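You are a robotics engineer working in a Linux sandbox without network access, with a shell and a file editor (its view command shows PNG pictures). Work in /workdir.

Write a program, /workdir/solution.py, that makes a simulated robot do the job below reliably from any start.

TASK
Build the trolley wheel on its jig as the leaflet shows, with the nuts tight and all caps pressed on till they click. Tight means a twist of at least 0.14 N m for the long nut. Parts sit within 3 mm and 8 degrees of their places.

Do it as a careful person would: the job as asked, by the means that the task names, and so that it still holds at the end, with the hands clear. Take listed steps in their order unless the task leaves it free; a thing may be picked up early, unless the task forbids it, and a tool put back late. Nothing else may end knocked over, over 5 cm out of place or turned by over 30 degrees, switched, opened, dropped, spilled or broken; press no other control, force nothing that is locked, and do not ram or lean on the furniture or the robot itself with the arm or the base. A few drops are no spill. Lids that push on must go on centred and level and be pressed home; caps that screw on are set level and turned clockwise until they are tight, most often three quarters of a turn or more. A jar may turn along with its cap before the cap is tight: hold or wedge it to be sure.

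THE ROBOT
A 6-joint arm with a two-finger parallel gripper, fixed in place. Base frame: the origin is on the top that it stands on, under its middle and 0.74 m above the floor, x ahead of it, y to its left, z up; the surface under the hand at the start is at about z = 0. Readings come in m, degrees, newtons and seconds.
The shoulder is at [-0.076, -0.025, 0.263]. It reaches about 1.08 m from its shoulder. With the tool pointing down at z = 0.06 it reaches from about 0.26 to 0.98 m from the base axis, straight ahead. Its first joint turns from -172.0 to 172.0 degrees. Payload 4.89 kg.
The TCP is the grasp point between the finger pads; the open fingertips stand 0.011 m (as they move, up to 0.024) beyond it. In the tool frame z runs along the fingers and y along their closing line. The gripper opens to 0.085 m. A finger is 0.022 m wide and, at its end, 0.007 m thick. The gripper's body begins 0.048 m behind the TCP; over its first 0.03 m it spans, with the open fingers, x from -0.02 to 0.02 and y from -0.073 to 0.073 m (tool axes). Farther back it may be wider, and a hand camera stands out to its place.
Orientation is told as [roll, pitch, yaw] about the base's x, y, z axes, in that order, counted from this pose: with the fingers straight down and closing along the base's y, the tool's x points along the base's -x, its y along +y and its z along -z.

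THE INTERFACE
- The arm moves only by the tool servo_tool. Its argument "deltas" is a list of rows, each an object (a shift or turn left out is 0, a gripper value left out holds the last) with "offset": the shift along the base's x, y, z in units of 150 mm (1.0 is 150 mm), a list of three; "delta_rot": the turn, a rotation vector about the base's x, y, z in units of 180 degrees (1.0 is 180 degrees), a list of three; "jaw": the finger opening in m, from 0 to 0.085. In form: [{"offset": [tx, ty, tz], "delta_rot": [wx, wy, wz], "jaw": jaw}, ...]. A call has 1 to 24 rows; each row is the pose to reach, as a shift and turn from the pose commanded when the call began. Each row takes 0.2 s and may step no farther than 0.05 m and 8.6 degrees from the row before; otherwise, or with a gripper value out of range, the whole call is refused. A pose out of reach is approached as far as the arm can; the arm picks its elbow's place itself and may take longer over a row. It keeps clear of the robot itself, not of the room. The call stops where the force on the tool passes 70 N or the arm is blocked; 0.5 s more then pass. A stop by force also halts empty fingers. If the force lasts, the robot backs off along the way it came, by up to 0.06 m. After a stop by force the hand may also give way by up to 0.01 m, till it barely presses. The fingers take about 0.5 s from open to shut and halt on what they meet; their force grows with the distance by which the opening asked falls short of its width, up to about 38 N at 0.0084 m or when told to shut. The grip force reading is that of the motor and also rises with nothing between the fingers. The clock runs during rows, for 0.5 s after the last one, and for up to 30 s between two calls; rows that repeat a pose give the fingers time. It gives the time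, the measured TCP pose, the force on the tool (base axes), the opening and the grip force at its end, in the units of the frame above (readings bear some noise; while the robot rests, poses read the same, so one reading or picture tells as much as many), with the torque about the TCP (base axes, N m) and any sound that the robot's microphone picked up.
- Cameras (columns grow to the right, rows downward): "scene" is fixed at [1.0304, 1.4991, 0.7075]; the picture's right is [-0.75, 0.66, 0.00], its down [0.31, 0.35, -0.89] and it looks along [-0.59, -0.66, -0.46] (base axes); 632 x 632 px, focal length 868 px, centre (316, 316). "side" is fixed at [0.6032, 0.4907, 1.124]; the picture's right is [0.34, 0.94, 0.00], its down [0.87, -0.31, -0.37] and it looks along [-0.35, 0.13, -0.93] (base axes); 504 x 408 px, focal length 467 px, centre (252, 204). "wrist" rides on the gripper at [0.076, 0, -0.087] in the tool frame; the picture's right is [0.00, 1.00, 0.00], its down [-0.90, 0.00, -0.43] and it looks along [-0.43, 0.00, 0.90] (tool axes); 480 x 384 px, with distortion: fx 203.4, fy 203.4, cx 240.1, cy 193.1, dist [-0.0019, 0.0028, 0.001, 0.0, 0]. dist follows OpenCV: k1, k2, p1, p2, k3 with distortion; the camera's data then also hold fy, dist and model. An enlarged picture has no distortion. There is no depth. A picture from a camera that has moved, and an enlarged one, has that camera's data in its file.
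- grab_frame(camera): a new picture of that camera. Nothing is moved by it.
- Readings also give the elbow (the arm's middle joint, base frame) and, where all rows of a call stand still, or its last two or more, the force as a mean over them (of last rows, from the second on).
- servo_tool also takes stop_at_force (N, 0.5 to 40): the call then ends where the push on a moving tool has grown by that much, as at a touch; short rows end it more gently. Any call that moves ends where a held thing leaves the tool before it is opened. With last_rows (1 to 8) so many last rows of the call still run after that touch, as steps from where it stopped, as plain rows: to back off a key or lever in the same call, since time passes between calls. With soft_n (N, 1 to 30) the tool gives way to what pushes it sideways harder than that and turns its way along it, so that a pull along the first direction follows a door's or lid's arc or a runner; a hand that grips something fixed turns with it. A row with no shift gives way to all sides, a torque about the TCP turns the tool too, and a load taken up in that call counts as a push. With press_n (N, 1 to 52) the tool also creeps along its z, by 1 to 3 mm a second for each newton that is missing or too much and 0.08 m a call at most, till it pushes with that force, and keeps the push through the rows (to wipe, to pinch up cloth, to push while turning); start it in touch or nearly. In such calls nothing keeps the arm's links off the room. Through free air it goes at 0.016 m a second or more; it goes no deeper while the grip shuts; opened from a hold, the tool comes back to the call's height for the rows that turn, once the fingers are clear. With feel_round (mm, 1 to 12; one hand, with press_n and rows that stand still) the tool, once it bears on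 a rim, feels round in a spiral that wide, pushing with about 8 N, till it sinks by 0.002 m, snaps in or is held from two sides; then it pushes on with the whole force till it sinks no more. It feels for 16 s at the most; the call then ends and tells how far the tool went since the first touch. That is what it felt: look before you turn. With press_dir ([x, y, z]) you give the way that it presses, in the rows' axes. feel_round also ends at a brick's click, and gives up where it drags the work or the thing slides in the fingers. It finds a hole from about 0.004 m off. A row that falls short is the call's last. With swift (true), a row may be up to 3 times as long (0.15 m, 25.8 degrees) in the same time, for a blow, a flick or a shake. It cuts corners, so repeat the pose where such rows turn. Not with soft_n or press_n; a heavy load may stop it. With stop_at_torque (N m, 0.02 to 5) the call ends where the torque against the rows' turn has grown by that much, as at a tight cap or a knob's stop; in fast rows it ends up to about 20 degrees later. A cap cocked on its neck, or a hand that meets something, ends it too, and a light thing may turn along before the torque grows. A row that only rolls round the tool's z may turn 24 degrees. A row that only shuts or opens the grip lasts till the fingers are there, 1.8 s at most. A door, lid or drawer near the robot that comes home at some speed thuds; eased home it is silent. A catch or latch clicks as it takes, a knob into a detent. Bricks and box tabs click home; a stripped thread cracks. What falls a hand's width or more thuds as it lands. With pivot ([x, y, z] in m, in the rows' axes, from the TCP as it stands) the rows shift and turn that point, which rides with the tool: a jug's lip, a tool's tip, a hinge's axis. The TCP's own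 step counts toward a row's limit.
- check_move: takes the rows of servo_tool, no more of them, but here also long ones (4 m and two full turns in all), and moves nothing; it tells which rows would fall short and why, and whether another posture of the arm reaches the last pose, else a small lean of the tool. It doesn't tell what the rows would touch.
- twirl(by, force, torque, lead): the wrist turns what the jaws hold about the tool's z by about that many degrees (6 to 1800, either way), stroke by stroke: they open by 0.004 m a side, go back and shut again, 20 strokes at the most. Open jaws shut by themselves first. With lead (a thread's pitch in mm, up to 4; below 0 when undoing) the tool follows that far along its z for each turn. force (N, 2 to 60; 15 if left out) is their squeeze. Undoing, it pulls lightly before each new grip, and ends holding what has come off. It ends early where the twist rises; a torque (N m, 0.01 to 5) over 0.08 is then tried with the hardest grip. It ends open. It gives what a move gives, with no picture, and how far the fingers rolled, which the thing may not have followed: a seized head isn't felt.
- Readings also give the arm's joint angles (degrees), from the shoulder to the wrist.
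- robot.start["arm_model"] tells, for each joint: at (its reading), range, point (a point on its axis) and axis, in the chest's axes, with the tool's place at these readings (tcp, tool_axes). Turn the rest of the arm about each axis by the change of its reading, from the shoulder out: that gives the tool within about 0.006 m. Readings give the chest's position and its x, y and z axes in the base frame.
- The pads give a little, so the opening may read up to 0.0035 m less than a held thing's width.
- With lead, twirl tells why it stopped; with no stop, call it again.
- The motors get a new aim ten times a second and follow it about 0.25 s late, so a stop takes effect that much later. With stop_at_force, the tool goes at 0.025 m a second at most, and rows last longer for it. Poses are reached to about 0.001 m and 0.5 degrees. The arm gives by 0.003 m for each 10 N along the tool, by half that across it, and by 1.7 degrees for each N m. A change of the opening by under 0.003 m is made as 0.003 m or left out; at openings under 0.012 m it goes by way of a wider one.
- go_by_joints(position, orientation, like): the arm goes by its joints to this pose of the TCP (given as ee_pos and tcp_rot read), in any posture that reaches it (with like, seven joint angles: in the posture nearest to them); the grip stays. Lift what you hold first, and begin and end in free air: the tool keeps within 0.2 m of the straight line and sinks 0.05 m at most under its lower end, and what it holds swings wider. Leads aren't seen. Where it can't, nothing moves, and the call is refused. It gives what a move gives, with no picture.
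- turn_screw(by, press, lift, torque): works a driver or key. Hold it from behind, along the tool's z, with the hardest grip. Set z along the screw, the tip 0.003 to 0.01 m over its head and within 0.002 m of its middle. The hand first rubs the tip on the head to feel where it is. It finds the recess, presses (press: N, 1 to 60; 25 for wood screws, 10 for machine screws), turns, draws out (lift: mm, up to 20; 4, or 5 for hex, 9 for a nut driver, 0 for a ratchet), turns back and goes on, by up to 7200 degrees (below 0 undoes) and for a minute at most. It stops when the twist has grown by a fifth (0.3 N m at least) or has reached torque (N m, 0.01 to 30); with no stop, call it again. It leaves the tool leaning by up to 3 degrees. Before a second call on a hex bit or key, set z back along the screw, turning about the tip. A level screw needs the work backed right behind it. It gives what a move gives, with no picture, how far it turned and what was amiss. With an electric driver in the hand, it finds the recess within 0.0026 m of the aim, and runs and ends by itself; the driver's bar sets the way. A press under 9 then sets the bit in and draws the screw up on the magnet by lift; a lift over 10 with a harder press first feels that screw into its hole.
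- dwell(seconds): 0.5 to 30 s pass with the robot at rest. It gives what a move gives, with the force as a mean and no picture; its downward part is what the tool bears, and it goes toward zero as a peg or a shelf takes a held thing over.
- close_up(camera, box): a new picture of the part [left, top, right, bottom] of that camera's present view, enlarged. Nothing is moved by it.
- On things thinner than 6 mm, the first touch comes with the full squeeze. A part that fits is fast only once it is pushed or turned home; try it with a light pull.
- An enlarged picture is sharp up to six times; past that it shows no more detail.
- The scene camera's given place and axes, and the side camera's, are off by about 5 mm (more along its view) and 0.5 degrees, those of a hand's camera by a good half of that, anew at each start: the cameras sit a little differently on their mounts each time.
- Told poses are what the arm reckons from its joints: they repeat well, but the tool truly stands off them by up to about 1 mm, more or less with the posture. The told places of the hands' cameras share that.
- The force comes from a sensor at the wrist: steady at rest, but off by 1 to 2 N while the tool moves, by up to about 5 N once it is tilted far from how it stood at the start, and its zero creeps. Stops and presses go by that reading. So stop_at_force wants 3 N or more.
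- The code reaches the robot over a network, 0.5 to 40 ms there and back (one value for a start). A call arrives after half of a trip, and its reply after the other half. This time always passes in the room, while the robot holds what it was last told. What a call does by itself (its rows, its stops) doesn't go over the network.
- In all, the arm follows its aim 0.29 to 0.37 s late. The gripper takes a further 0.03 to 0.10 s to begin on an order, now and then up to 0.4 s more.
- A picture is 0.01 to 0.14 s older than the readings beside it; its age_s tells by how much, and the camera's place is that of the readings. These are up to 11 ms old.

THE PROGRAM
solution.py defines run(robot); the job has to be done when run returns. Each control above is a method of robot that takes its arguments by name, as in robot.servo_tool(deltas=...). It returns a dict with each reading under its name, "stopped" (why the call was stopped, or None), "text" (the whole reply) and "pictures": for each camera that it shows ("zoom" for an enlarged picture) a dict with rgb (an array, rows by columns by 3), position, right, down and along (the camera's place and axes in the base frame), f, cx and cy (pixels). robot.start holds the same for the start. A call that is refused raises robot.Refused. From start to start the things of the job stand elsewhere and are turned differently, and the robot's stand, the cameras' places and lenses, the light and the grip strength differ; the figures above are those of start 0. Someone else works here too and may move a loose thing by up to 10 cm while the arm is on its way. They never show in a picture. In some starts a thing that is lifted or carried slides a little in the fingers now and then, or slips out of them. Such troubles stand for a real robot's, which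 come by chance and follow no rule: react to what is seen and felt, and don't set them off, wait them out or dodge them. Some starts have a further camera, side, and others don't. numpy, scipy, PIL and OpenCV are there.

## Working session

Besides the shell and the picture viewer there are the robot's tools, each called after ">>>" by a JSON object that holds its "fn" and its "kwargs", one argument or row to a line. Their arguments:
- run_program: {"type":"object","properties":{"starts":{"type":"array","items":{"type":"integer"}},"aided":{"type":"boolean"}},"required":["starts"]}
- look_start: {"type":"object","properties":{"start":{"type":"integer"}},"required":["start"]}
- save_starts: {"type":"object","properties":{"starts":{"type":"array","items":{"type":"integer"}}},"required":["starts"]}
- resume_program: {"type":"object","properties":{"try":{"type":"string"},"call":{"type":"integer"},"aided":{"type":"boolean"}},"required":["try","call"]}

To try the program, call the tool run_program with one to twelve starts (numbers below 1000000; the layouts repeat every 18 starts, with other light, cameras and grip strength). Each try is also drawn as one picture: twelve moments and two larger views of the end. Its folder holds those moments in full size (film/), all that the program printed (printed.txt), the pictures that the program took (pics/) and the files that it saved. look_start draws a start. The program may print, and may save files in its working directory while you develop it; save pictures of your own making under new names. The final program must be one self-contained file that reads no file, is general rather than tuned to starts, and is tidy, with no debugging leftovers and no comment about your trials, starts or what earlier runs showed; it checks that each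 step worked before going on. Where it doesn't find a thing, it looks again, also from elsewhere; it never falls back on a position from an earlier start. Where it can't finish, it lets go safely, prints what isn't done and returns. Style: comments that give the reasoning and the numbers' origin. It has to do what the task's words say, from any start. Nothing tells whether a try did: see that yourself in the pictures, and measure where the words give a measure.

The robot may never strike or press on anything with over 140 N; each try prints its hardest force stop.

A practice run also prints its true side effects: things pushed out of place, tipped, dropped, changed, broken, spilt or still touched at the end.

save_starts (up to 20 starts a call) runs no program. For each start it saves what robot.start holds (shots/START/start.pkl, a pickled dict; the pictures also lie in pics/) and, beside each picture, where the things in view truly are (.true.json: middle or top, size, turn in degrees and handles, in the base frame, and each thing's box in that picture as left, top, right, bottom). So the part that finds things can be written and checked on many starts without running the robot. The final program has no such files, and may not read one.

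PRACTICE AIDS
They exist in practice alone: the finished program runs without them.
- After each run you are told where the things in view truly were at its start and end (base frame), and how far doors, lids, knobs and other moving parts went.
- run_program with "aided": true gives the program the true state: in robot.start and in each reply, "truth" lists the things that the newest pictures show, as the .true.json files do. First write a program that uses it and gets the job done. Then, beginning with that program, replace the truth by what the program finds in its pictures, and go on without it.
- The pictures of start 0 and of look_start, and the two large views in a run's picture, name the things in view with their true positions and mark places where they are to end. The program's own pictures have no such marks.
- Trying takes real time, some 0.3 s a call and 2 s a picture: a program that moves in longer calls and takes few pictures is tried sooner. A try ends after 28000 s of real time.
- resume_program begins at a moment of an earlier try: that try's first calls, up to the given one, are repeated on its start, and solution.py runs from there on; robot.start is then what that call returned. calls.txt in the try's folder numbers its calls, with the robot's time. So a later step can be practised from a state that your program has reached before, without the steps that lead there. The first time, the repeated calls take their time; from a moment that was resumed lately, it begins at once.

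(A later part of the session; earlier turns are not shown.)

```bash
cd /workdir && cat src/50_bench.py
```

```text
# ---------------------------------------------------------------- the hand among the things

class Thing:
    def __init__(self, shape, pose):
        self.shape, self.pose = shape, pose

    def __iter__(self):
        return iter((self.shape, self.pose))

    @property
    def middle(self):
        return apply(self.pose, self.shape.middle)

    @property
    def skin(self):
        return apply(self.pose, self.shape.skin)

    @property
    def rest(self):
        """The tilt at which it would come to rest: on its foot, on its side or on its head."""
        return 90 * round(tilt_of(self.pose) / 90) * self.shape.small

    @property
    def flipped(self):
        return Thing(self.shape, self.pose @ shift(z=self.shape.height) @ turn(X * np.pi))


def hand_boxes(opening, width):
    """The room that the hand takes while it shuts from an opening to a width.

    Each row is a box in the tool frame that runs back without end: x from and to, |y| from and
    to, and the z of its front. They are the pads, their backs, linkage, body, camera and wrist.
    """
    inner, outer, tips = width / 2, opening / 2, fingertip_reach(width)
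    return np.array([(-0.011, 0.011, inner, outer + 0.007, tips), (-0.0075, 0.0075, inner, outer + 0.0135, tips - 0.005),
                     (-0.014, 0.014, inner, outer + 0.032, tips - 0.038), (-0.02, 0.02, -0.073, 0.073, -0.048),
                     (-0.045, 0.045, -0.073, 0.073, -0.078), (0.045, 0.1, -0.025, 0.025, -0.068),
                     (-0.06, 0.06, -0.06, 0.06, -0.15)])


@lru_cache
def hand_points(opening, width):
    return np.array([(x, side * y, front - back) for x0, x1, y0, y1, front in hand_boxes(opening, width)
                     for x, y in product(np.linspace(x0, x1, 4), np.linspace(y0, y1, 5))
                     for side, back in product((1, -1), np.linspace(0, 0.05, 4))])


def clearance(points, tool, opening, width):
    """The gap between the hand and the points that stand higher than its lowest corner."""
    lowest = apply(tool, hand_points(opening, width))[:, 2].min()
    if lowest < 0.2 * MM:
        return -1.0
    x, y, z = apply(inverse(tool), points[points[:, 2] > lowest - 0.7 * MM]).T
    return min(np.max([x0 - x, x - x1, y0 - np.abs(y), np.abs(y) - y1, z - front], 0).min(initial=1)
               for x0, x1, y0, y1, front in hand_boxes(opening, width))


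# A way to place the hand. Its cost counts like millimetres of missing clearance.
Option = namedtuple("Option", "cost tool opening width part", defaults=(Arm.OPEN, Arm.OPEN, None))


class Room:
    """What stands where, and how the hand gets about among it."""

    def __init__(self, arm, jig):
        self.arm, self.jig = arm, jig
        self.fixed, self.built, self.loose = [Thing(JIG, jig), Thing(STAND, np.eye(4))], [], []
        self.tried = []  # the hand's poses at all grasps so far

    @property
    def tyre_room(self):
        return Thing(TYRE, raised(self.jig, 0.041))

    def near(self, point, distance, without=None):
        return [thing for thing in self.fixed + self.built + self.loose if thing is not without
                and np.linalg.norm((thing.middle - point)[:2]) < distance + thing.shape.size]

    def filled(self, points, without=None):
        """Which points lie in the bench or in a thing."""
        return np.any([points[..., 2] < 0] + [shape.contains(apply(inverse(pose), points))
                       for shape, pose in self.near(np.zeros(3), 2, without) if shape is not LEAFLET], 0)

    def roofs(self, points):
        """The jig, robot's plate and wheel parts that stand over any of these points or within 5 mm
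        of that: each with the pairs of a point and a point of the thing above it."""
        tree, found = cKDTree(points[:, :2]), []
        for roof in self.fixed[:2] + self.built:
            pairs = tree.sparse_distance_matrix(cKDTree(roof.skin[:, :2]), 0.005, output_type="ndarray")
            under, over = points[pairs["i"]], roof.skin[pairs["j"]]
            above = over[:, 2] > np.maximum(under[:, 2], 0.03)
            if above.any():
                found.append((roof, under[above], over[above]))
        return found

    def withdrawn(self, tool, opening, height):
        """The hand drawn up in the plane of its pads, which is how they get onto and off a part.
        From under a roof it goes back along the fingers, the way that is known to be clear."""
        hand = hand_points(opening, opening)
        if not self.roofs(apply(tool, hand)):
            up = Z - tool[:3, 1] * tool[2, 1]
            return shift(*up * height / up[2]) @ tool
        steps = (tool @ shift(z=-distance) for distance in np.arange(height / -tool[2, 2], 0.4, 0.01))
        return next(back for back in steps if not self.roofs(apply(back, hand)))

    def at_ease(self, point):
        """The nearest place where the upright hand has room in height: 0.38 to 0.85 m from the axis."""
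        out = point[:2] - self.arm.axis
        return np.r_[self.arm.axis + out * np.clip(np.linalg.norm(out), 0.38, 0.85) / np.linalg.norm(out), point[2]]

    def ranked(self, options, without=None, also=(), least=0.7 * MM):
        """The options that touch nothing, the best first; 8 mm of clearance are enough."""
        if not options:
            return
        around = options[0].tool[:3, 3]
        points = np.vstack([thing.skin for thing in (*self.near(around, 0.5, without), *also)])
        points = points[points[:, 2] > 0.3 * (np.linalg.norm((points - around)[:, :2], axis=1) - 0.28)]
        queue = []
        for k, option in enumerate(options):
            roll = self.arm.wrist_roll(option.tool)
            if abs(roll) < 162:
                cost = option.cost + abs(roll - self.arm.wrist_roll(self.arm.aim)) / 180 + max(abs(roll) - 130, 0) / 30
                # A grasp that is wanted a second time has failed before, so another is to be preferred.
                cost += 6 * sum(np.linalg.norm((tool - option.tool)[:3, 3]) < 0.006 and abs(tool[:, 1] @ option.tool[:, 1]) > 0.95
                                for tool in self.tried if option.part)
                heapq.heappush(queue, (cost, False, k))
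        while queue:
            cost, checked, k = heapq.heappop(queue)
            if checked:
                yield options[k]
            elif (gap := clearance(points, *options[k][1:4])) > least:
                heapq.heappush(queue, (cost + max(8 - gap / MM, 0) ** 2 / 4, True, k))

    def reachable(self, options, without=None, **terms):
        """Those of the ranked options that the arm can reach from above."""
        missed = []
        for option in self.ranked(options, without, **terms):
            if len(missed) < 25 and not any(np.abs(option.tool - tool).max() < 0.02 for tool in missed):
                if self.arm.reaches([raised(option.tool, 0.03), option.tool]):
                    yield option
                else:
                    missed.append(option.tool)

    def choose(self, options, without=None, **terms):
        return next(self.reachable(options, without, **terms), None)

    def travel(self, target, jaw=None, exact=False):
        """Up, across and down, no higher than the things on the way need: what slips out of the
        fingers then has only a short way to fall."""
        arm, cell, margin = self.arm, 5 * MM, 15 * MM

        def cells(points):
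            return tuple(np.clip(points[:, :2] / cell + 250, 0, 499).astype(int).T)

        points = np.vstack([thing.skin for thing in self.near(target[:3, 3], 2)])
        relief = np.full((500, 500), 0.005, np.float32)
        np.maximum.at(relief, cells(points), points[:, 2])
        relief = cv2.dilate(relief, cv2.getStructuringElement(cv2.MORPH_ELLIPSE, (9, 9)))
        probes = hand_points(max(arm.opening, jaw or 0), min(arm.opening, jaw or 1))
        if arm.held:
            probes = np.vstack([probes, arm.held.skin[::7]])
        step = step_between(arm.aim, target)
        swing = abs(arm.wrist_roll(target) - arm.wrist_roll(arm.aim)) * DEG + np.linalg.norm(step[3:5])
        count = int((np.linalg.norm(step[:2]) + 0.15 * swing) / 0.02) + 3
        poses = arm.between(arm.aim, target, np.linspace(0, 1, count))
        levels = np.array([pose[2, 3] + max((relief[cells(at)] + margin - at[:, 2]).max(), 0)
                           for pose in poses for at in [apply(pose, probes)]])
        # One rise and one fall, each a step wider than needed, since the arm cuts corners.
        levels = np.minimum(np.maximum.accumulate(levels), np.maximum.accumulate(levels[::-1])[::-1])
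        levels = np.max([levels, np.r_[levels[1:], 0], np.r_[0, levels[:-1]]], 0)
        corners = [raised(pose, level - pose[2, 3]) for pose, level in zip(poses, levels)]
        arm.go([corners[0], *corners, corners[-1], target], jaw, exact=exact)

    def views_of(self, thing, count=2, slack=0.008):
        """Close-ups of a thing from places well apart, which together give its depth."""
        arm, middle, size = self.arm, thing.middle, thing.shape.size
        marks = apply(thing.pose, np.c_[circle_of(thing.shape.radius, 6), np.full(6, thing.shape.height)])
        options = []
        for yaw, (ahead, lean), aside in product(range(0, 360, 30), ((0, 0), (0.05, 0), (-0.08, 30)), (0, -0.06, 0.06)):
            place = self.at_ease(middle + apply(spin(yaw), [ahead, aside, 0]))
            tool = tool_pose([*place[:2], max(middle[2] + 0.07, 0.13) + 1.2 * size], yaw, lean)
            lens = tool @ arm.camera
            right, down, depth = apply(inverse(lens), middle)
            rays = marks[:, None] + (lens[:3, 3] - marks[:, None]) * np.linspace(0.02, 0.6, 40)[:, None]
            # Lower in the picture than this, the fingers get in the way.
            if abs(right) + size < 0.95 * depth and -0.8 * depth + size < down < 0.18 * depth:
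                hidden = self.filled(rays, thing).any(1).mean()
                cost = 20 * hidden + lean / 10 + 15 * apart(lens, shift(*middle)) + 5 * apart(tool, arm.aim)
                options.append(Option(cost, tool))
        views = []
        for _ in range(count):
            option = self.choose([option for option in options
                                  if all(apart(option.tool @ arm.camera, view.pose) > 0.095 for view in views)])
            if option is None:
                raise Trouble(f"there is no way to look at the {thing.shape.name}")
            self.travel(option.tool, arm.OPEN)
            views.append(arm.look(middle, size + slack))
        return views


# ---------------------------------------------------------------- finding the parts

# Each shape's colour, and the radii in mm between which it shows that colour from above.
LOOKS = {RACK: ("dark", 0, 65), HUB: ("bright", 22, 52), DOME: ("red", 25, 70), DISH: ("red", 25, 70),
         TYRE: ("dark", 72, 105), HUB_CAP: ("dark", 0, 21), BEARING: ("red", 8.4, 11.6), WASHER: ("bright", 5, 10),
         SPACER: ("gold", 0, 8), NUT: ("gold", 0, 8), STUD_CAP: ("gold", 0, 8)}
# What comes to rest on its side, with its axis that high.
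ROLLING = {NUT: 8.5 * MM, SPACER: SPACER.radius, STUD_CAP: STUD_CAP.radius, HUB_CAP: HUB_CAP.radius}
# How far each shape may be tilted before it looks the same again, or at all.
TILTS = {NUT: 90, SPACER: 90, BEARING: 90, WASHER: 60, STUD_CAP: 180, HUB_CAP: 180, HUB: 60, DOME: 60, DISH: 60, TYRE: 60}


def resting_poses(shape, foot):
    """The ways in which a shape can stand, and lie, with its middle over this point."""
    step = 10 if shape is NUT else 5
    families = [[shift(*foot) @ spin(yaw) for yaw in range(0, shape.symmetry or 1, step)]]
    if shape in ROLLING:
        families.append([shift(*foot + Z * ROLLING[shape]) @ spin(yaw) @ turn(X * 90 * DEG) @ shift(*-shape.middle)
                         for yaw in range(0, 360 if shape in CAPS else 180, 15)])
    if shape in CAPS:
        families.append([Thing(shape, shift(*foot)).flipped.pose])
    return families


# The dish's places along a way, the direction onto the rack at its end, and the small parts on it.
Lane = namedtuple("Lane", "cost places inward in_way")


class Bench(Room):
    """Keeps track of the parts. Its frame has x along the bench, away from the robot."""

    def __init__(self, arm):
        super().__init__(arm, calibrate(arm, find_jig(arm)))
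        outward = bearing_of(self.jig[:2, 3] - arm.axis)
        self.frame = shift(*self.jig[:3, 3]) @ spin(outward + wrap(yaw_of(self.jig) + 45 - outward, 90))
        view = arm.look(self.jig[:3, 3], 0.16)
        colours = tints(view.rgb).reshape(-1, 3)
        self.wood = np.median(colours[colours[:, 2] < np.median(colours[:, 2]) + 0.05], 0)
        self.front = yaw_of(self.frame) - 90
        self.refuted = []  # things that a close look didn't bear out
        self.survey([RACK])
        if not self.loose:
            raise Trouble("the washer rack wasn't found")
        rack = self.loose.pop()
        if apply(inverse(rack.pose), self.jig[:3, 3])[0] > 0:  # its posts are on the jig's side
            rack.pose = rack.pose @ spin(180)
        # The rack lies toward the bench's front; the leaflet stands at the back, 0.19 m off or more.
        self.front = yaw_of(self.frame) + 90 * np.sign(apply(inverse(self.frame), rack.middle)[1])
        self.fixed += [rack, Thing(LEAFLET, shift(*self.jig[:3, 3]) @ spin(self.front + 90) @ shift(y=0.19))]

    def tinged(self, view, colour):
        """How much each pixel has of a colour. Against the wood, the tints are about (0.4, 0.2, 0.3)
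        for steel, (-0.8, 0.2, 0.3) for rubber, (0, -0.7, 0.2) for red and (0, 0, -0.7) for brass."""
        light, green, blue = np.moveaxis(tints(view.rgb) - self.wood, -1, 0)
        if colour == "gold":
            return ramp(blue, -0.15, -0.4)
        if colour == "red":
            return ramp(green, -0.15, -0.4)
        grey = ramp(blue, 0.06, 0.16) * ramp(green, -0.15, 0)
        return grey * (ramp(light, -0.3, 0) if colour == "bright" else ramp(light, -0.1, -0.9))

    def spots(self, view, look, least):
        """Points at the bench's level behind the patches of a picture that have this look."""
        colour, inner, outer = look
        cell = max(1, outer / 20)
        line = np.arange(-400, 400, cell) * MM
        grid = level_grid(shift(*view.eye[:2]), line, line, 0.015)
        half = int((1.25 * outer + 10) / cell)
        radius = np.hypot(*np.mgrid[-half:half + 1, -half:half + 1]) * cell
        face, around = (radius >= inner) & (radius <= outer), (radius > 1.15 * outer + 5) & (radius < half * cell)
        patches = view.sample(self.tinged(view, colour), grid)
        if not self.built:  # the jig's yellow blocks
            patches[np.linalg.norm((view.on_level(view.project(grid), 0.05) - self.jig[:3, 3])[..., :2], axis=-1) < 0.058] = 0
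        score = cv2.filter2D(patches, -1, face / face.sum() - around / around.sum())
        forward = (grid - self.jig[:3, 3]) @ spin(self.front)[:3, 0]
        score[(forward < -0.2) | (forward > 0.24) | ~view.shows(grid, 8)] = 0  # the leaflet and the floor
        return grid.reshape(-1, 3)[peaks(score, least, int(outer / cell) * 2 + 1)[:16]]

    def feet(self, eye, spot, shape, supports):
        """Where a shape that is seen in line with this spot may rest: on the bench, or on the first
        thing that this line or one just beside it meets."""
        face = Z * 0.7 * shape.height

        def on_line(level):
            return spot + (eye - spot) * (level + face[2] - spot[2]) / (eye[2] - spot[2]) - face

        levels = [0.0]
        line = np.array([on_line(level) for level in np.arange(0.12, 0, -0.5 * MM)])
        for offset in ((0, 0), *circle_of(8 * MM, 4)) if shape.small and supports else ():
            hits = np.any([other.contains(apply(inverse(pose), line + [*offset, 0])) for other, pose in supports], 0)
            level = line[hits.argmax(), 2] + 0.5 * MM if hits.any() else 0.0
            if all(abs(level - known) > 3 * MM for known in levels):
                levels.append(level)
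        if shape is WASHER and any(abs(level - 0.008) < MM for level in levels):
            levels.append(0.017)  # on one of the rack's posts
        return [on_line(level) for level in levels]

    def screens(self, point, without=None):
        """The things that may hide or bear something at this point."""
        return [thing for thing in self.near(point, 0.06, without) if thing.shape not in (LEAFLET, STAND)]

    def resting_fit(self, view, shapes, spot, span, others):
        """The pose, match and shape that best explain a spot as something that rests flat."""
        return max(((*best_fit(view, shape, guesses, span, LEVEL_WAYS, others), shape) for shape in shapes
                    for foot in self.feet(view.eye, spot, shape, others) for guesses in resting_poses(shape, foot)),
                   key=lambda fit: fit[1])

    def inspect(self, thing, shapes):
        """What is at this thing's place, measured from close by; None if it is none of the shapes."""
        span = 0.008 + 0.3 * thing.shape.size
        views = self.views_of(thing, slack=span)
        others, eye = self.screens(thing.middle, thing), views[0].eye
        face = thing.middle + Z * 0.2 * thing.shape.height
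        spot = eye + (face - eye) * (0.015 - eye[2]) / (face[2] - eye[2])
        flat, match, shape = self.resting_fit(views[0], shapes, spot, span, others)
        if match < 0.8:  # a spot at a picture's rim is farther off
            flat, match, shape = max((flat, match, shape), self.resting_fit(views[0], shapes, spot, 2 * span, others),
                                     key=lambda fit: fit[1])
        second, again = best_fit(views[1], shape, [flat], 0.003, LEVEL_WAYS, others)
        pose, match = nudged(flat, step_between(flat, second) / 2), (match + again) / 2 * (apart(flat, second) < 0.0025)
        if match < 0.8:
            for other in shapes:
                askew, first = askew_fit(views[0], other, thing.middle, span, others, TILTS[other])
                askew, again = triangulate(views, other, askew, others)
                # Its freedom alone gains a little, even for something that does rest flat.
                if (first + again) / 2 > match + 0.1 and (match < 0.5 or other is not shape
                                                          or np.abs(askew - flat)[2].max() > 0.06):
                    pose, match, shape = askew, (first + again) / 2, other
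        trace("inspect", views, shape, pose, match, others)
        sunk = min(apply(pose, shape.skin)[:, 2].min(), 0)  # depth is the least sure, and the bench sets a limit
        found = Thing(shape, raised(pose, -sunk if sunk > -0.004 else 0))
        skin = found.skin[::3]
        rests = self.filled(skin - Z * 0.005, thing).any() and self.filled(skin + Z * 0.003, thing).mean() < 0.1
        return found if match > (0.55 if rests else 0.8) else None

    def known(self, point, eye, shape):
        """Whether a known thing accounts for the colour of this shape in line with the point."""
        colour, sight = LOOKS[shape][0], (point - eye) / np.linalg.norm(point - eye)
        line = point - sight * np.arange(0.16, -0.02, -0.001)[:, None]
        for thing in self.loose + self.built:
            if LOOKS[thing.shape][0] == colour and np.linalg.norm(np.cross(thing.middle - eye, sight)) < 0.9 * thing.shape.size:
                hits = thing.shape.contains(apply(inverse(thing.pose), line))
                covered = hits.any() and self.filled(line[:hits.argmax()], thing).any()
                if thing.shape.small or not covered:
                    return True
        return False

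    def add(self, found):
        """Note a loose thing, unless it is known already or is a bearing or the spacer on the pin."""
        if found is None or (found.shape in (BEARING, SPACER) and apart(found.pose, self.jig) < 0.005):
            return
        if not any(np.linalg.norm(found.middle - thing.middle) < min(found.shape.radius, thing.shape.radius)
                   for thing in self.loose + self.built if LOOKS[thing.shape] == LOOKS[found.shape]):
            self.loose.append(found)

    def scan(self, view, wanted, least):
        """Add the wanted things that this picture leads to. Gives the spots that stay unexplained."""
        doubts = []
        for look in sorted({LOOKS[shape] for shape in wanted}, key=lambda look: -look[2]):
            shapes = [shape for shape in LOOKS if LOOKS[shape] == look]
            size = shapes[0].size
            for spot in self.spots(view, look, least):
                if set(self.missing(wanted)) & set(shapes) and not self.known(spot, view.eye, shapes[0]):
                    span = 0.008 + 0.25 * size
                    close, others = self.arm.look(spot, 1.2 * size + span), self.screens(spot)
                    pose, match, shape = self.resting_fit(close, shapes, spot, span, others)
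                    trace("scan", [close], shape, pose, match, others)
                    # Wrong shapes match up to 0.65 where they are small and 0.35 where they are large.
                    if match > (0.72 if shape.small else 0.55) and not any(
                            wrong.shape is shape and apart(wrong.pose, pose) < size for wrong in self.refuted):
                        self.add(Thing(shape, pose))
                    else:
                        foot = max(self.feet(view.eye, spot, shape, others)[:2], key=lambda foot: foot[2])
                        doubts.append((match, Thing(shape, shift(*foot)), shapes, view.eye))
        return doubts

    def missing(self, wanted):
        left = list(wanted)
        for thing in self.loose:
            if thing.shape in left:
                left.remove(thing.shape)
        return left

    def outlooks(self, stops):
        """The hand at these places along the bench, looking across it from one side or the other."""
        return [tool_pose(self.at_ease(apply(self.frame, [along, -0.04 * side, 0.24])), yaw_of(self.frame) + 90 * side)
                for along, side in stops]

    def peeks(self):
        """The hand leaning in from all round the wheel, to see under it."""
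        for yaw in range(0, 360, 60) if len(self.built) > 2 else ():
            option = self.choose([Option(abs(aside), tool_pose(apply(self.frame @ spin(yaw + aside), [-0.16, 0, 0.15]),
                                                               yaw_of(self.frame) + yaw + aside, 30)) for aside in (0, -20, 20)])
            if option:
                yield option.tool

    def survey(self, wanted, needed=None):
        """Forget the loose things and find them anew. While one that is needed is missing, a second
        round looks from elsewhere and follows fainter leads, and a third looks under the wheel."""
        self.loose = []
        for least, tools in ((0.35, self.outlooks(((0, 1), (0.3, 1), (-0.15, 1), (-0.1, -1), (0.1, -1), (0.3, -1)))),
                             (0.12, self.outlooks(((0.2, -1), (0, -1), (-0.05, 1), (0.15, 1), (0.4, 1)))), (0.12, self.peeks())):
            doubts, visited = [], []
            for tool in tools:
                if not self.missing(wanted):
                    return
                with suppress(Trouble):
                    self.travel(tool, self.arm.OPEN)
                    doubts += self.scan(self.arm.look(apply(tool, [0.02, 0, 0.24]), 0.22), wanted, least)
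            # Large things come first, as small ones may lie on them.
            for _, thing, shapes, eye in sorted(doubts, key=lambda doubt: (doubt[1].shape.small, -doubt[0])):
                if (set(self.missing(wanted)) & set(shapes) and RACK not in shapes
                        and sum(other.shape in shapes for other in visited) < 6
                        and not self.known(thing.middle, eye, thing.shape)
                        and all(apart(thing.pose, other.pose) > 0.012 for other in visited)):
                    visited.append(thing)
                    with suppress(Trouble):
                        self.add(self.inspect(thing, shapes))
            wanted = [shape for shape in wanted if needed in (shape, None)]

    def pin_down(self, thing):
        found = self.inspect(thing, [thing.shape])
        if found is None:
            self.refuted.append(thing)
            raise Trouble(f"the {thing.shape.name} isn't where it was")
        thing.pose = found.pose
        # Where a small part lies, the leaflet doesn't stand.
        for leaflet in self.fixed[3:] if thing.shape.small else ():
            overlap = apply(inverse(leaflet.pose), thing.skin)[:, 1].max() + 0.006
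            leaflet.pose = leaflet.pose @ shift(y=max(overlap, 0))

    def lane(self, dish):
        """How the dish is best drawn onto the rack, until its middle is 20 mm short of the edge."""
        rack, lanes = self.fixed[2], []
        hurdles = np.vstack([thing.skin for thing in self.near(rack.middle, 1, dish) if not thing.shape.small])
        hurdles = cKDTree(hurdles[(hurdles[:, 2] > 0.01) & (hurdles[:, 2] < 0.1), :2])
        for (yaw, edge), along in product(((0, 0.0675), (90, 0.093), (270, 0.093)), np.arange(-0.04, 0.041, 0.01)):
            end = rack.pose @ spin(yaw) @ shift(edge + 0.02, along)
            places = np.linspace(dish.pose[:3, 3] * [1, 1, 0], end[:3, 3], 12)
            blocked = max(DISH.radius + 0.008 - hurdles.query(places[3:, :2])[0].min(), 0)
            in_way = [thing for thing in self.loose if thing.shape.small and np.linalg.norm(
                (places - thing.middle)[:, :2], axis=1).min() < DISH.radius + thing.shape.size + 0.004]
            cost = 20 * blocked + apart(dish.pose, end) + abs(along) / 2 + 0.04 * len(in_way)
            lanes.append(Lane(cost, places, -end[:3, 0], in_way))
        return min(lanes, key=lambda lane: lane.cost)

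    def bare_spot(self, thing):
        """A place for a part, with room round it even once the tyre is on, and well in from the edge."""
        frame = shift(*self.jig[:3, 3]) @ spin(self.front)
        spots = level_grid(frame, np.arange(-0.15, 0.151, 0.01), np.arange(-0.5, 0.5, 0.01), 0).reshape(-1, 3)
        lanes = [Thing(DISH, shift(*place)) for other in self.loose if other.shape is DISH for place in self.lane(other).places]
        points = np.vstack([other.skin[::3, :2] for other in self.near(spots[0], 2) + lanes if other.shape is not STAND])
        room = cKDTree(points).query(spots[:, :2])[0] - thing.shape.size
        if thing.shape.small:
            room = np.minimum(room, np.linalg.norm(spots - self.jig[:3, 3], axis=1) - 0.18)
        awkward = np.array([np.linalg.norm(self.at_ease(spot) - spot) for spot in spots]) - thing.shape.radius
        forward = apply(inverse(frame), spots)[:, 0]
        cost = 0.04 * np.linalg.norm(spots - thing.middle, axis=1) + 0.15 * np.maximum(forward - 0.05, 0)
        return spots[np.argmax(np.minimum(room, 0.05) - cost - np.maximum(awkward, 0))]
```

```bash
cd /workdir && cat src/60_hands.py
```

```text
# ---------------------------------------------------------------- taking and setting down

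# How an upright part is held, in mm: the width between the pads, how far off its axis that is, the
# fingertips' heights over its foot, how much wider the fingers come down, the yaws that suit, and
# by how many degrees the fingers point inward.
Hold = namedtuple("Hold", "width offset levels spread yaws cant", defaults=(0,))
ANY_YAW = range(0, 360, 15)
HOLDS = {
    HUB: Hold(40, 0, (22,), 16, range(45, 360, 90)),  # by the boss, between the studs
    BEARING: Hold(28, 0, (3,), 12, ANY_YAW),
    SPACER: Hold(19, 0, (8,), 12, ANY_YAW),
    DOME: Hold(49.8, 42.1, (10,), 10, ANY_YAW),  # from the middle hole to the wall
    TYRE: Hold(42.5, 88.8, (17,), 24, ANY_YAW),  # by its wall, so that it stays round
    # From the middle hole to the flange, 18 mm higher: closing along that slope, it needs little friction.
    DISH: Hold(60.5, 47.3, (5.3, 6.3, 7.3, 8.3, 9.3), 8, ANY_YAW, -17),
    WASHER: Hold(22, 0, (-1.5, 0.4), 10, ANY_YAW),  # on a post, or lying flat
    NUT: Hold(17, 0, (15,), 12, range(0, 360, 60)),
    STUD_CAP: Hold(17, 0, (4.5,), 12, ANY_YAW),
    HUB_CAP: Hold(47.4, 0, (8, 14), 12, ANY_YAW),
}
WALL_PINCH = Hold(12.5, 65, (10,), 10, ANY_YAW, 25)  # bears only half of the dish: it would swing
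STANDING_LEAN = 30  # a lying part is taken at this lean and is upright at -60; more and the camera hits the bench


def tips_at(point, yaw, lean, opening):
    return tool_pose(point, yaw, lean) @ shift(z=-fingertip_reach(opening))


def grasps(thing, leans=(0,), slides=(0,), hold=None):
    """The ways to take a thing as it is. Leaning, off-middle and narrow ones are for tight places."""
    shape, hold, options = thing.shape, hold or HOLDS[thing.shape], []
    spreads = {hold.spread * MM: 0, hold.spread * MM / 2: 3}
    if thing.rest == 90:
        axis = thing.pose[:3, 2]
        for yaw, lean, slide, depth, spread in product((0, 90, 180, 270), leans, slides, (5, 3, 0), spreads):
            by_ends = yaw % 180 > 0
            width, along = (shape.height, np.cross(Z, axis)) if by_ends else (2 * shape.radius, axis)
            # Only flat, upright ends hold without the tips getting below the middle.
            if (abs(axis[2]) < 0.2 and (depth or shape not in CAPS)) if by_ends else depth:
                point = thing.middle + (along * slide - Z * (depth - abs(lean) / 10)) * MM
                cost = 3 * by_ends + abs(lean) / 8 + abs(slide) / 2 + (5 - depth) * (1 if by_ends else 2) + spreads[spread]
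                options.append(Option(cost, tips_at(point, bearing_of(axis) + yaw, lean, width), width + spread, width, thing))
        return options
    width = hold.width * MM
    foot, levels = (thing.flipped.pose, (shape.height / MM / 2,)) if thing.rest else (thing.pose, hold.levels)
    for yaw, side, level, spread, lean, slide in product(hold.yaws, {hold.offset, -hold.offset}, levels, spreads,
                                                         (0,) if shape is WASHER else leans, slides):
        # A leaning pad's lower corner has to keep off the ground, so that corner takes the part.
        corner = np.sign(lean) * max(11 - (level - 1) / np.sin(abs(lean) * DEG), 0) if lean else 0
        tool = (foot @ spin(yaw) @ shift(0, side * MM, level * MM) @ turn(-X * np.sign(side) * hold.cant * DEG)
                @ tips_at(np.zeros(3), 0, lean, width) @ shift(x=(slide - corner) * MM))
        if not (lean and slide):
            cost = 5 * levels.index(level) + (180 - tilt_of(tool)) / 6 + abs(slide) / 2 + spreads[spread]
            options.append(Option(cost, tool, width + spread, width, thing))
    return options


def standing_grasps(thing):
    """The ways to take a lying part so that a quarter turn of the hand stands it on its foot."""
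    shape, options = thing.shape, []
    for part, spread in product([thing] if shape in CAPS else [thing, thing.flipped], (12, 6)):
        # The leaning pads' corners stand 5.5 mm below and 9.5 mm beyond the middle of the tips.
        point = apply(part.pose, [0, 0, max(shape.height / 2, 10.7 * MM)]) - Z * min(shape.radius - 7.6 * MM, 5 * MM)
        point[2] = max(point[2], thing.middle[2] - ROLLING.get(shape, shape.radius) + 6.5 * MM)
        width = 2 * shape.radius
        options.append(Option(3 * (spread < 12), tips_at(point, bearing_of(-part.pose[:3, 2]), STANDING_LEAN, width),
                              width + spread * MM, width, part))
    return options


def aligning(start, end):
    """The least turn that takes one direction to another."""
    normal = np.cross(start, end)
    return turn(normal * np.arctan2(np.linalg.norm(normal), start @ end) / (np.linalg.norm(normal) + 1e-12))


class Hands:
    def __init__(self, bench):
        self.bench, self.arm = bench, bench.arm
        self.width = 0.0  # the opening at which the fingers last shut on a part
        self.empty = 0.0  # and the one under which that part is gone

    def grasp(self, thing, option):
        """Shut the fingers on a loose thing as the option says."""
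        arm, bench, shape = self.arm, self.bench, thing.shape
        hand = apply(option.tool, hand_points(option.opening, option.width))
        above = max(thing.skin[:, 2].max(), 0.025) + 0.012 - hand[:, 2].min()
        start = bench.withdrawn(option.tool, option.opening, above)
        bench.tried.append(option.tool)
        bench.travel(start, option.opening)
        view, others = arm.look(thing.middle, shape.size + 0.008), bench.screens(thing.middle, thing)
        # From aslant, an error in height shows as much as one in place.
        freedom = LEVEL_WAYS + ways([Z * 0.002 * np.sin(tilt_of(option.tool) * DEG)])
        pose, match = best_fit(view, shape, [option.part.pose], 0.005, freedom, others)
        trace("glance", [view], shape, pose, match, others)
        if len(view.visible_edges(*option.part, others)[0]) < 0.4 * len(view.visible_edges(*option.part)[0]):
            pose = option.part.pose  # too much of it is hidden from here
        elif match < 0.4:
            raise Trouble(f"the {shape.name} has moved")
        start, tool = (pose @ inverse(option.part.pose) @ planned for planned in (start, option.tool))
        arm.go([start], exact=True)
        short = arm.feel(tool)
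        if shape in (DISH, WASHER) and short < 0.002 and bench.filled(hand - Z * 0.002, thing).any():
            # These are gripped right at the ground, so the tips have to bear on it as they shut:
            # with 5 N for the dish and with 20 N, or they ride up on its chamfer, for a washer.
            arm.feel(raised(tool, -0.006))
            arm.call("servo_tool", deltas=arm.rows([pressed := raised(arm.pose, -0.01 if shape is WASHER else -0.0025)] * 2))
            arm.aim = pressed
        note("   down", np.round(step_between(tool, arm.pose)[:3] * 1e3, 1), "cost", option.cost)
        if short > 0.002:
            raise Trouble(f"the fingers met something beside the {shape.name}")
        bite = 0.004 if shape is WASHER else FULL_BITE  # the full force squeezes a washer out of the tips
        # The pads give by up to 3.5 mm, and a nut may roll from its corners onto its flats.
        if not -0.68 * bite < arm.squeeze(option.width, bite) - option.width < 0.0035:
            raise Trouble(f"the fingers shut to {arm.opening:.4f} m, not on the {shape.name}")
        bench.loose.remove(thing)
        arm.held = Thing(shape, inverse(arm.pose) @ pose)
        self.width, self.empty = arm.opening, max(arm.opening - 0.005, option.width - 0.68 * bite)

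    def pick(self, thing, option):
        self.grasp(thing, option)
        self.lift()
        self.check_hold()

    def lift(self):
        """Lift the held part, first drawing it and the fingers out from under any roof."""
        arm, held, start = self.arm, self.arm.held, self.arm.pose
        points, middle = apply(start, np.vstack([held.skin, hand_points(self.width, self.width)])), apply(start, held.middle)
        height, way = 0.028, np.zeros(2)
        for roof, under, over in self.bench.roofs(points) if middle[2] < 0.045 else ():
            height = np.clip((over - under)[:, 2].min() - 0.003, 0.002, height)
            away = (middle - np.clip(middle, roof.skin.min(0), roof.skin.max(0)) if roof.shape is STAND
                    else middle - roof.middle)[:2]
            away /= np.linalg.norm(away)
            way = max(way, away * ((over[:, :2] @ away).max() - (under[:, :2] @ away).min() + 0.022), key=np.linalg.norm)
        arm.go([raised(start, height), shift(*way, height) @ start, shift(*way, 0.028) @ start], stride=0.012)

    def check_hold(self):
        """See how the part sits in the fingers: it may have slid, dipped, or swung about the closing line."""
        arm, shape = self.arm, self.arm.held.shape
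        if arm.opening < self.empty:
            raise Trouble(f"the {shape.name} slipped out of the fingers")
        expected = arm.pose @ arm.held.pose
        across, closing, along = arm.pose[:3, :3].T
        pivot = arm.tips - along * 0.005
        view = arm.look(apply(expected, shape.middle), shape.size + 0.008)
        rolls, fits = range(-30, 30, 10) if shape is NUT else (0,), []
        freedom = ways([across * 0.003, closing * 0.002, along * 0.002], np.eye(3) * 0.05)
        # Against a background of its own colour a wrong attitude may match better by chance: by
        # up to 0.2 for a round cap. So the larger changes start with a handicap.
        for axis, swings, span, handicap in ((closing, (0,), 0.002, 0), (across, range(-12, 13, 2), 0.002, 0.03),
                                             (closing, range(-90, 91, 6), 0.006, 0.2 if shape in CAPS else 0.1)):
            guesses = [shift(*pivot) @ turn(axis * swing * DEG) @ shift(*-pivot) @ expected @ spin(roll)
                       for swing in swings for roll in rolls]
            fits.append((*best_fit(view, shape, guesses, span, freedom, slides=(across, closing)), handicap))
            if fits[-1][1] > 0.7:
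                break
        pose, match, _ = max(fits, key=lambda fit: fit[1] - fit[2])
        trace("held", [view], shape, pose, match, guess=expected)
        note("   held d", np.round(arm.pose[:3, :3].T @ (apply(pose, shape.middle) - apply(expected, shape.middle)) * 1e3, 1),
             "rot", np.round(arm.pose[:3, :3].T @ step_between(expected, pose)[3:] / DEG, 1), "w %.1f" % (arm.opening * 1e3))
        if match < 0.4:
            raise Trouble(f"the {shape.name} can't be made out in the fingers")
        arm.held.pose = inverse(arm.pose) @ pose

    def let_go(self, gap):
        arm = self.arm
        arm.held = None
        arm.go([self.bench.withdrawn(arm.aim, arm.grip(arm.opening + gap), 0.035)], stride=0.012)

    def leaning_cost(self, tool):
        """A hand that leans far is best kept toward the bench's open front."""
        back = -tool[:3, 2]
        return 4 * (back[2] < 0.7) * (1 - back @ spin(self.bench.front)[:3, 0])

    def put_down(self, rest):
        """Set the held part on a bare spot: on its foot (0), its side (90) or its head (180)."""
        arm, bench, held = self.arm, self.bench, self.arm.held
        spot = bench.bare_spot(Thing(held.shape, arm.pose @ held.pose))
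        opening = self.width + 0.008

        def resting(tool):
            axis = (tool @ held.pose)[:3, 2]
            if rest != 90:
                level = aligning(axis, Z * np.cos(rest * DEG))
            elif axis[2] < -0.7:  # off its head, the way round that brings the camera up
                level = aligning(axis, tool[:3, 0] * [1, 1, 0])
            else:  # what lies far askew needn't be quite level; it settles as the fingers open
                level = turn(np.clip(rotvec_of(aligning(axis, axis * [1, 1, 0])), -0.3, 0.3))
            tool = level @ tool
            lowest = min(apply(tool, held.skin)[:, 2].min() - 0.3 * MM,
                         apply(tool, hand_points(opening, self.width))[:, 2].min() - 0.5 * MM)
            return shift(*(spot - apply(tool, held.middle))[:2], -lowest) @ tool

        def handy(option):
            """Whether the leaning hand will get at the lying part, even with the tyre on."""
            part = Thing(held.shape, option.tool @ held.pose)
            return rest != 90 or bench.choose(standing_grasps(part), also=[bench.tyre_room], least=0.005)

        options = [Option(self.leaning_cost(tool), tool, opening, self.width)
                   for yaw in ANY_YAW for tool in [resting(spin(yaw) @ arm.aim)]]
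        option = next(filter(handy, bench.reachable(options)), None) or bench.choose(options)
        if option is None:
            raise Trouble(f"there is no place to set the {held.shape.name} down")
        bench.travel(raised(option.tool, 0.03))
        try:
            self.check_hold()
        except Trouble:
            if arm.opening < self.empty:
                raise
        tool = resting(arm.aim)
        arm.go([raised(tool, 0.03)])
        arm.feel(raised(tool, -0.001))
        thing = Thing(held.shape, arm.pose @ held.pose)
        self.let_go(0.008)
        bench.loose.append(thing)
        return thing

    def free(self):
        """After a trouble: set down what is still held, else just open, and come up."""
        arm = self.arm
        if arm.held and arm.opening > self.empty:
            self.lift()
            self.put_down(Thing(arm.held.shape, arm.pose @ arm.held.pose).rest)
        else:
            self.let_go(0.005)

    def uncover(self, thing):
        """Move away what rests on a thing."""
        tree = cKDTree(thing.skin)
        for other in list(self.bench.loose):
            if (other is not thing and other.middle[2] > thing.middle[2] + 0.005 and other.shape.small
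                    and tree.query(other.skin[::5], distance_upper_bound=0.003)[0].min() < 0.003):
                self.bench.pin_down(other)
                self.set_aside(other)

    def set_aside(self, thing, depth=2):
        """Move a small part to a bare spot. If it is hemmed in, a loose neighbour goes first (to
        this depth), or else the part is dragged clear."""
        self.uncover(thing)
        hold = HOLDS[thing.shape]
        hold = hold._replace(levels=(*hold.levels, hold.levels[0] + thing.shape.height / MM / 4))
        for _ in range(8):
            option = (self.bench.choose(grasps(thing, (0, -30, 25, 38, -50), (0, -4, 4, -8, 8), hold), thing) or self.bench.choose(
                grasps(thing, slides=range(-8, 9), hold=hold._replace(spread=6, yaws=range(0, 360, 5))
                       if thing.shape is not NUT else hold._replace(spread=6)), thing))
            if option:
                self.pick(thing, option)
                return self.put_down(thing.rest)
            if not (depth and self.move_neighbour(thing, depth - 1)):
                self.drag(thing)
            self.bench.pin_down(thing)
        raise Trouble(f"the fingers can't get at the {thing.shape.name}")

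    def move_neighbour(self, thing, depth=1):
        """Set the nearest small part beside this thing aside, if there is one."""
        others = [other for other in self.bench.near(thing.middle, thing.shape.size + 0.03, thing)
                  if other in self.bench.loose and other.shape.small]
        if others:
            nearest = min(others, key=lambda other: np.linalg.norm(other.middle - thing.middle))
            self.bench.pin_down(nearest)
            self.set_aside(nearest, depth)
        return bool(others)

    def way_out(self, thing):
        """The level shift and turn that take a hemmed-in part to where the fingers have more room."""
        bench, middle = self.bench, thing.middle
        out = (middle - bench.jig[:3, 3]) * [1, 1, 0]
        if bench.built and np.linalg.norm(out) < 0.064 and middle[2] > 0.06:
            # In the wheel they only fit midway between two studs, 47 mm out, closing across the radius.
            yaw = bearing_of(out) + wrap(yaw_of(bench.built[0].pose) + 45 - bearing_of(out), 90)
            twist = wrap(yaw - bearing_of(thing.pose[:3, 2]), 90 if thing.shape in CAPS else 180) * (thing.rest == 90)
            return np.r_[apply(spin(yaw), X * 0.047) - out, Z * twist * DEG]
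        points = np.vstack([other.skin for other in bench.near(middle, 1, thing)])
        hurdles = cKDTree(points[points[:, 2] > middle[2] - 0.005] * [1, 1, 0.3])
        ways_out = np.pad(circle_of(0.025, 24), ((0, 0), (0, 4)))
        return max(ways_out, key=lambda way: hurdles.query(np.linspace(middle, middle + 2 * way[:3], 8) * [1, 1, 0.3])[0].sum())

    def drag(self, thing):
        """Bear on a part with the shut fingertips, with about 5 N, and draw it along."""
        arm, bench, way = self.arm, self.bench, self.way_out(thing)
        top = shift(*thing.middle[:2], thing.skin[:, 2].max())
        halfway, carry = (nudged(top, way * share) @ inverse(top) for share in (0.5, 1))
        options = [Option(abs(lean) / 8 + np.hypot(*offset) / 2, top @ shift(*offset * MM) @ tips_at(np.zeros(3), yaw, lean, 0)
                          @ shift(x=-0.011 * np.sign(lean)), 0, 0)
                   for yaw, lean, offset in product(ANY_YAW, (0, 38, -50), (np.zeros(2), *circle_of(6, 8)))]
        # It needn't get all the way, but the fingers should have room for as much of it as may be.
        for there in (halfway, carry):
            clear = bench.ranked([option._replace(tool=there @ option.tool) for option in options], thing)
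            options = [option._replace(tool=inverse(there) @ option.tool, cost=option.cost - 20) for option in clear] + options
        option = bench.choose(options, thing)
        if option is None:
            raise Trouble(f"the fingers can't get at the {thing.shape.name}")
        bench.travel(bench.withdrawn(option.tool, 0, 0.02), 0, exact=True)
        if arm.feel(option.tool @ shift(z=0.004)) < 0.008:
            pressed = raised(arm.pose, -0.0025)
            arm.move([pressed] * 2)
            arm.move([halfway @ pressed, carry @ pressed], stride=0.003, stop_at_force=10)
        note("   drag", np.round(way[:2] * 1e3, 1), round(way[5] / DEG), "cost", option.cost, arm.force)
        arm.go([bench.withdrawn(arm.aim, 0, 0.03)], stride=0.012)

    def prop_up(self, dish):
        """Lying flat, the dish offers a finger in its hole only 3 mm. So one side is lifted and
        drawn onto the rack's edge, while the other slides on the bench."""
        arm, bench = self.arm, self.bench
        _, (*_, end), inward, in_way = bench.lane(dish)
        for other in in_way:
            if other in bench.loose:
                bench.pin_down(other)
                self.set_aside(other)
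        option = bench.choose([option for option in grasps(dish, hold=WALL_PINCH)
                               if (option.tool[:3, 3] - dish.middle) @ inward > 0.072], dish)
        if option is None:
            raise Trouble(f"the fingers can't get at the {DISH.name}")
        self.grasp(dish, option)
        centre = (arm.pose @ arm.held.pose)[:3, 3]
        heel = centre - inward * 0.064
        tipped = shift(*heel) @ turn(np.cross(inward, Z) * 9 * DEG) @ shift(*-heel) @ arm.aim
        arm.go([tipped, shift(*(end - centre)[:2]) @ tipped], stride=0.01)
        dish.pose = arm.pose @ arm.held.pose
        self.let_go(0.012)
        bench.loose.append(dish)

    def fetch(self, shape):
        """Take a part so that it can be set on the wheel."""
        bench = self.bench
        parts = [thing for thing in bench.loose if thing.shape is shape]
        if not parts:
            raise Trouble(f"no {shape.name} is to be seen")
        thing = min(parts, key=lambda part: apart(part.pose, bench.jig))
        for _ in range(8):
            bench.pin_down(thing)
            self.uncover(thing)
            # Far out, only a leaning hand can still lift.
            far = np.linalg.norm(thing.middle[:2] - self.arm.axis) > 0.95
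            if thing.rest == 90:
                options = standing_grasps(thing) if abs(tilt_of(thing.pose) - 90) < 8 else []
            else:
                options = grasps(thing, (STANDING_LEAN if thing.rest else 25 * far,))
            # Stretched out or folded up, the arm can hardly lift.
            option = bench.choose([option._replace(cost=option.cost + 100 * np.linalg.norm(
                bench.at_ease(option.tool[:3, 3]) - option.tool[:3, 3])) for option in options], thing)
            if option:
                self.pick(thing, option)
                if shape is NUT or not thing.rest:
                    return
                thing = self.put_down(thing.rest - 90)
            elif shape.small:
                thing = self.set_aside(thing)
            elif shape is DISH and tilt_of(thing.pose) < 4:
                self.prop_up(thing)
            elif not self.move_neighbour(thing):
                break
        raise Trouble(f"the {shape.name} couldn't be taken")
```

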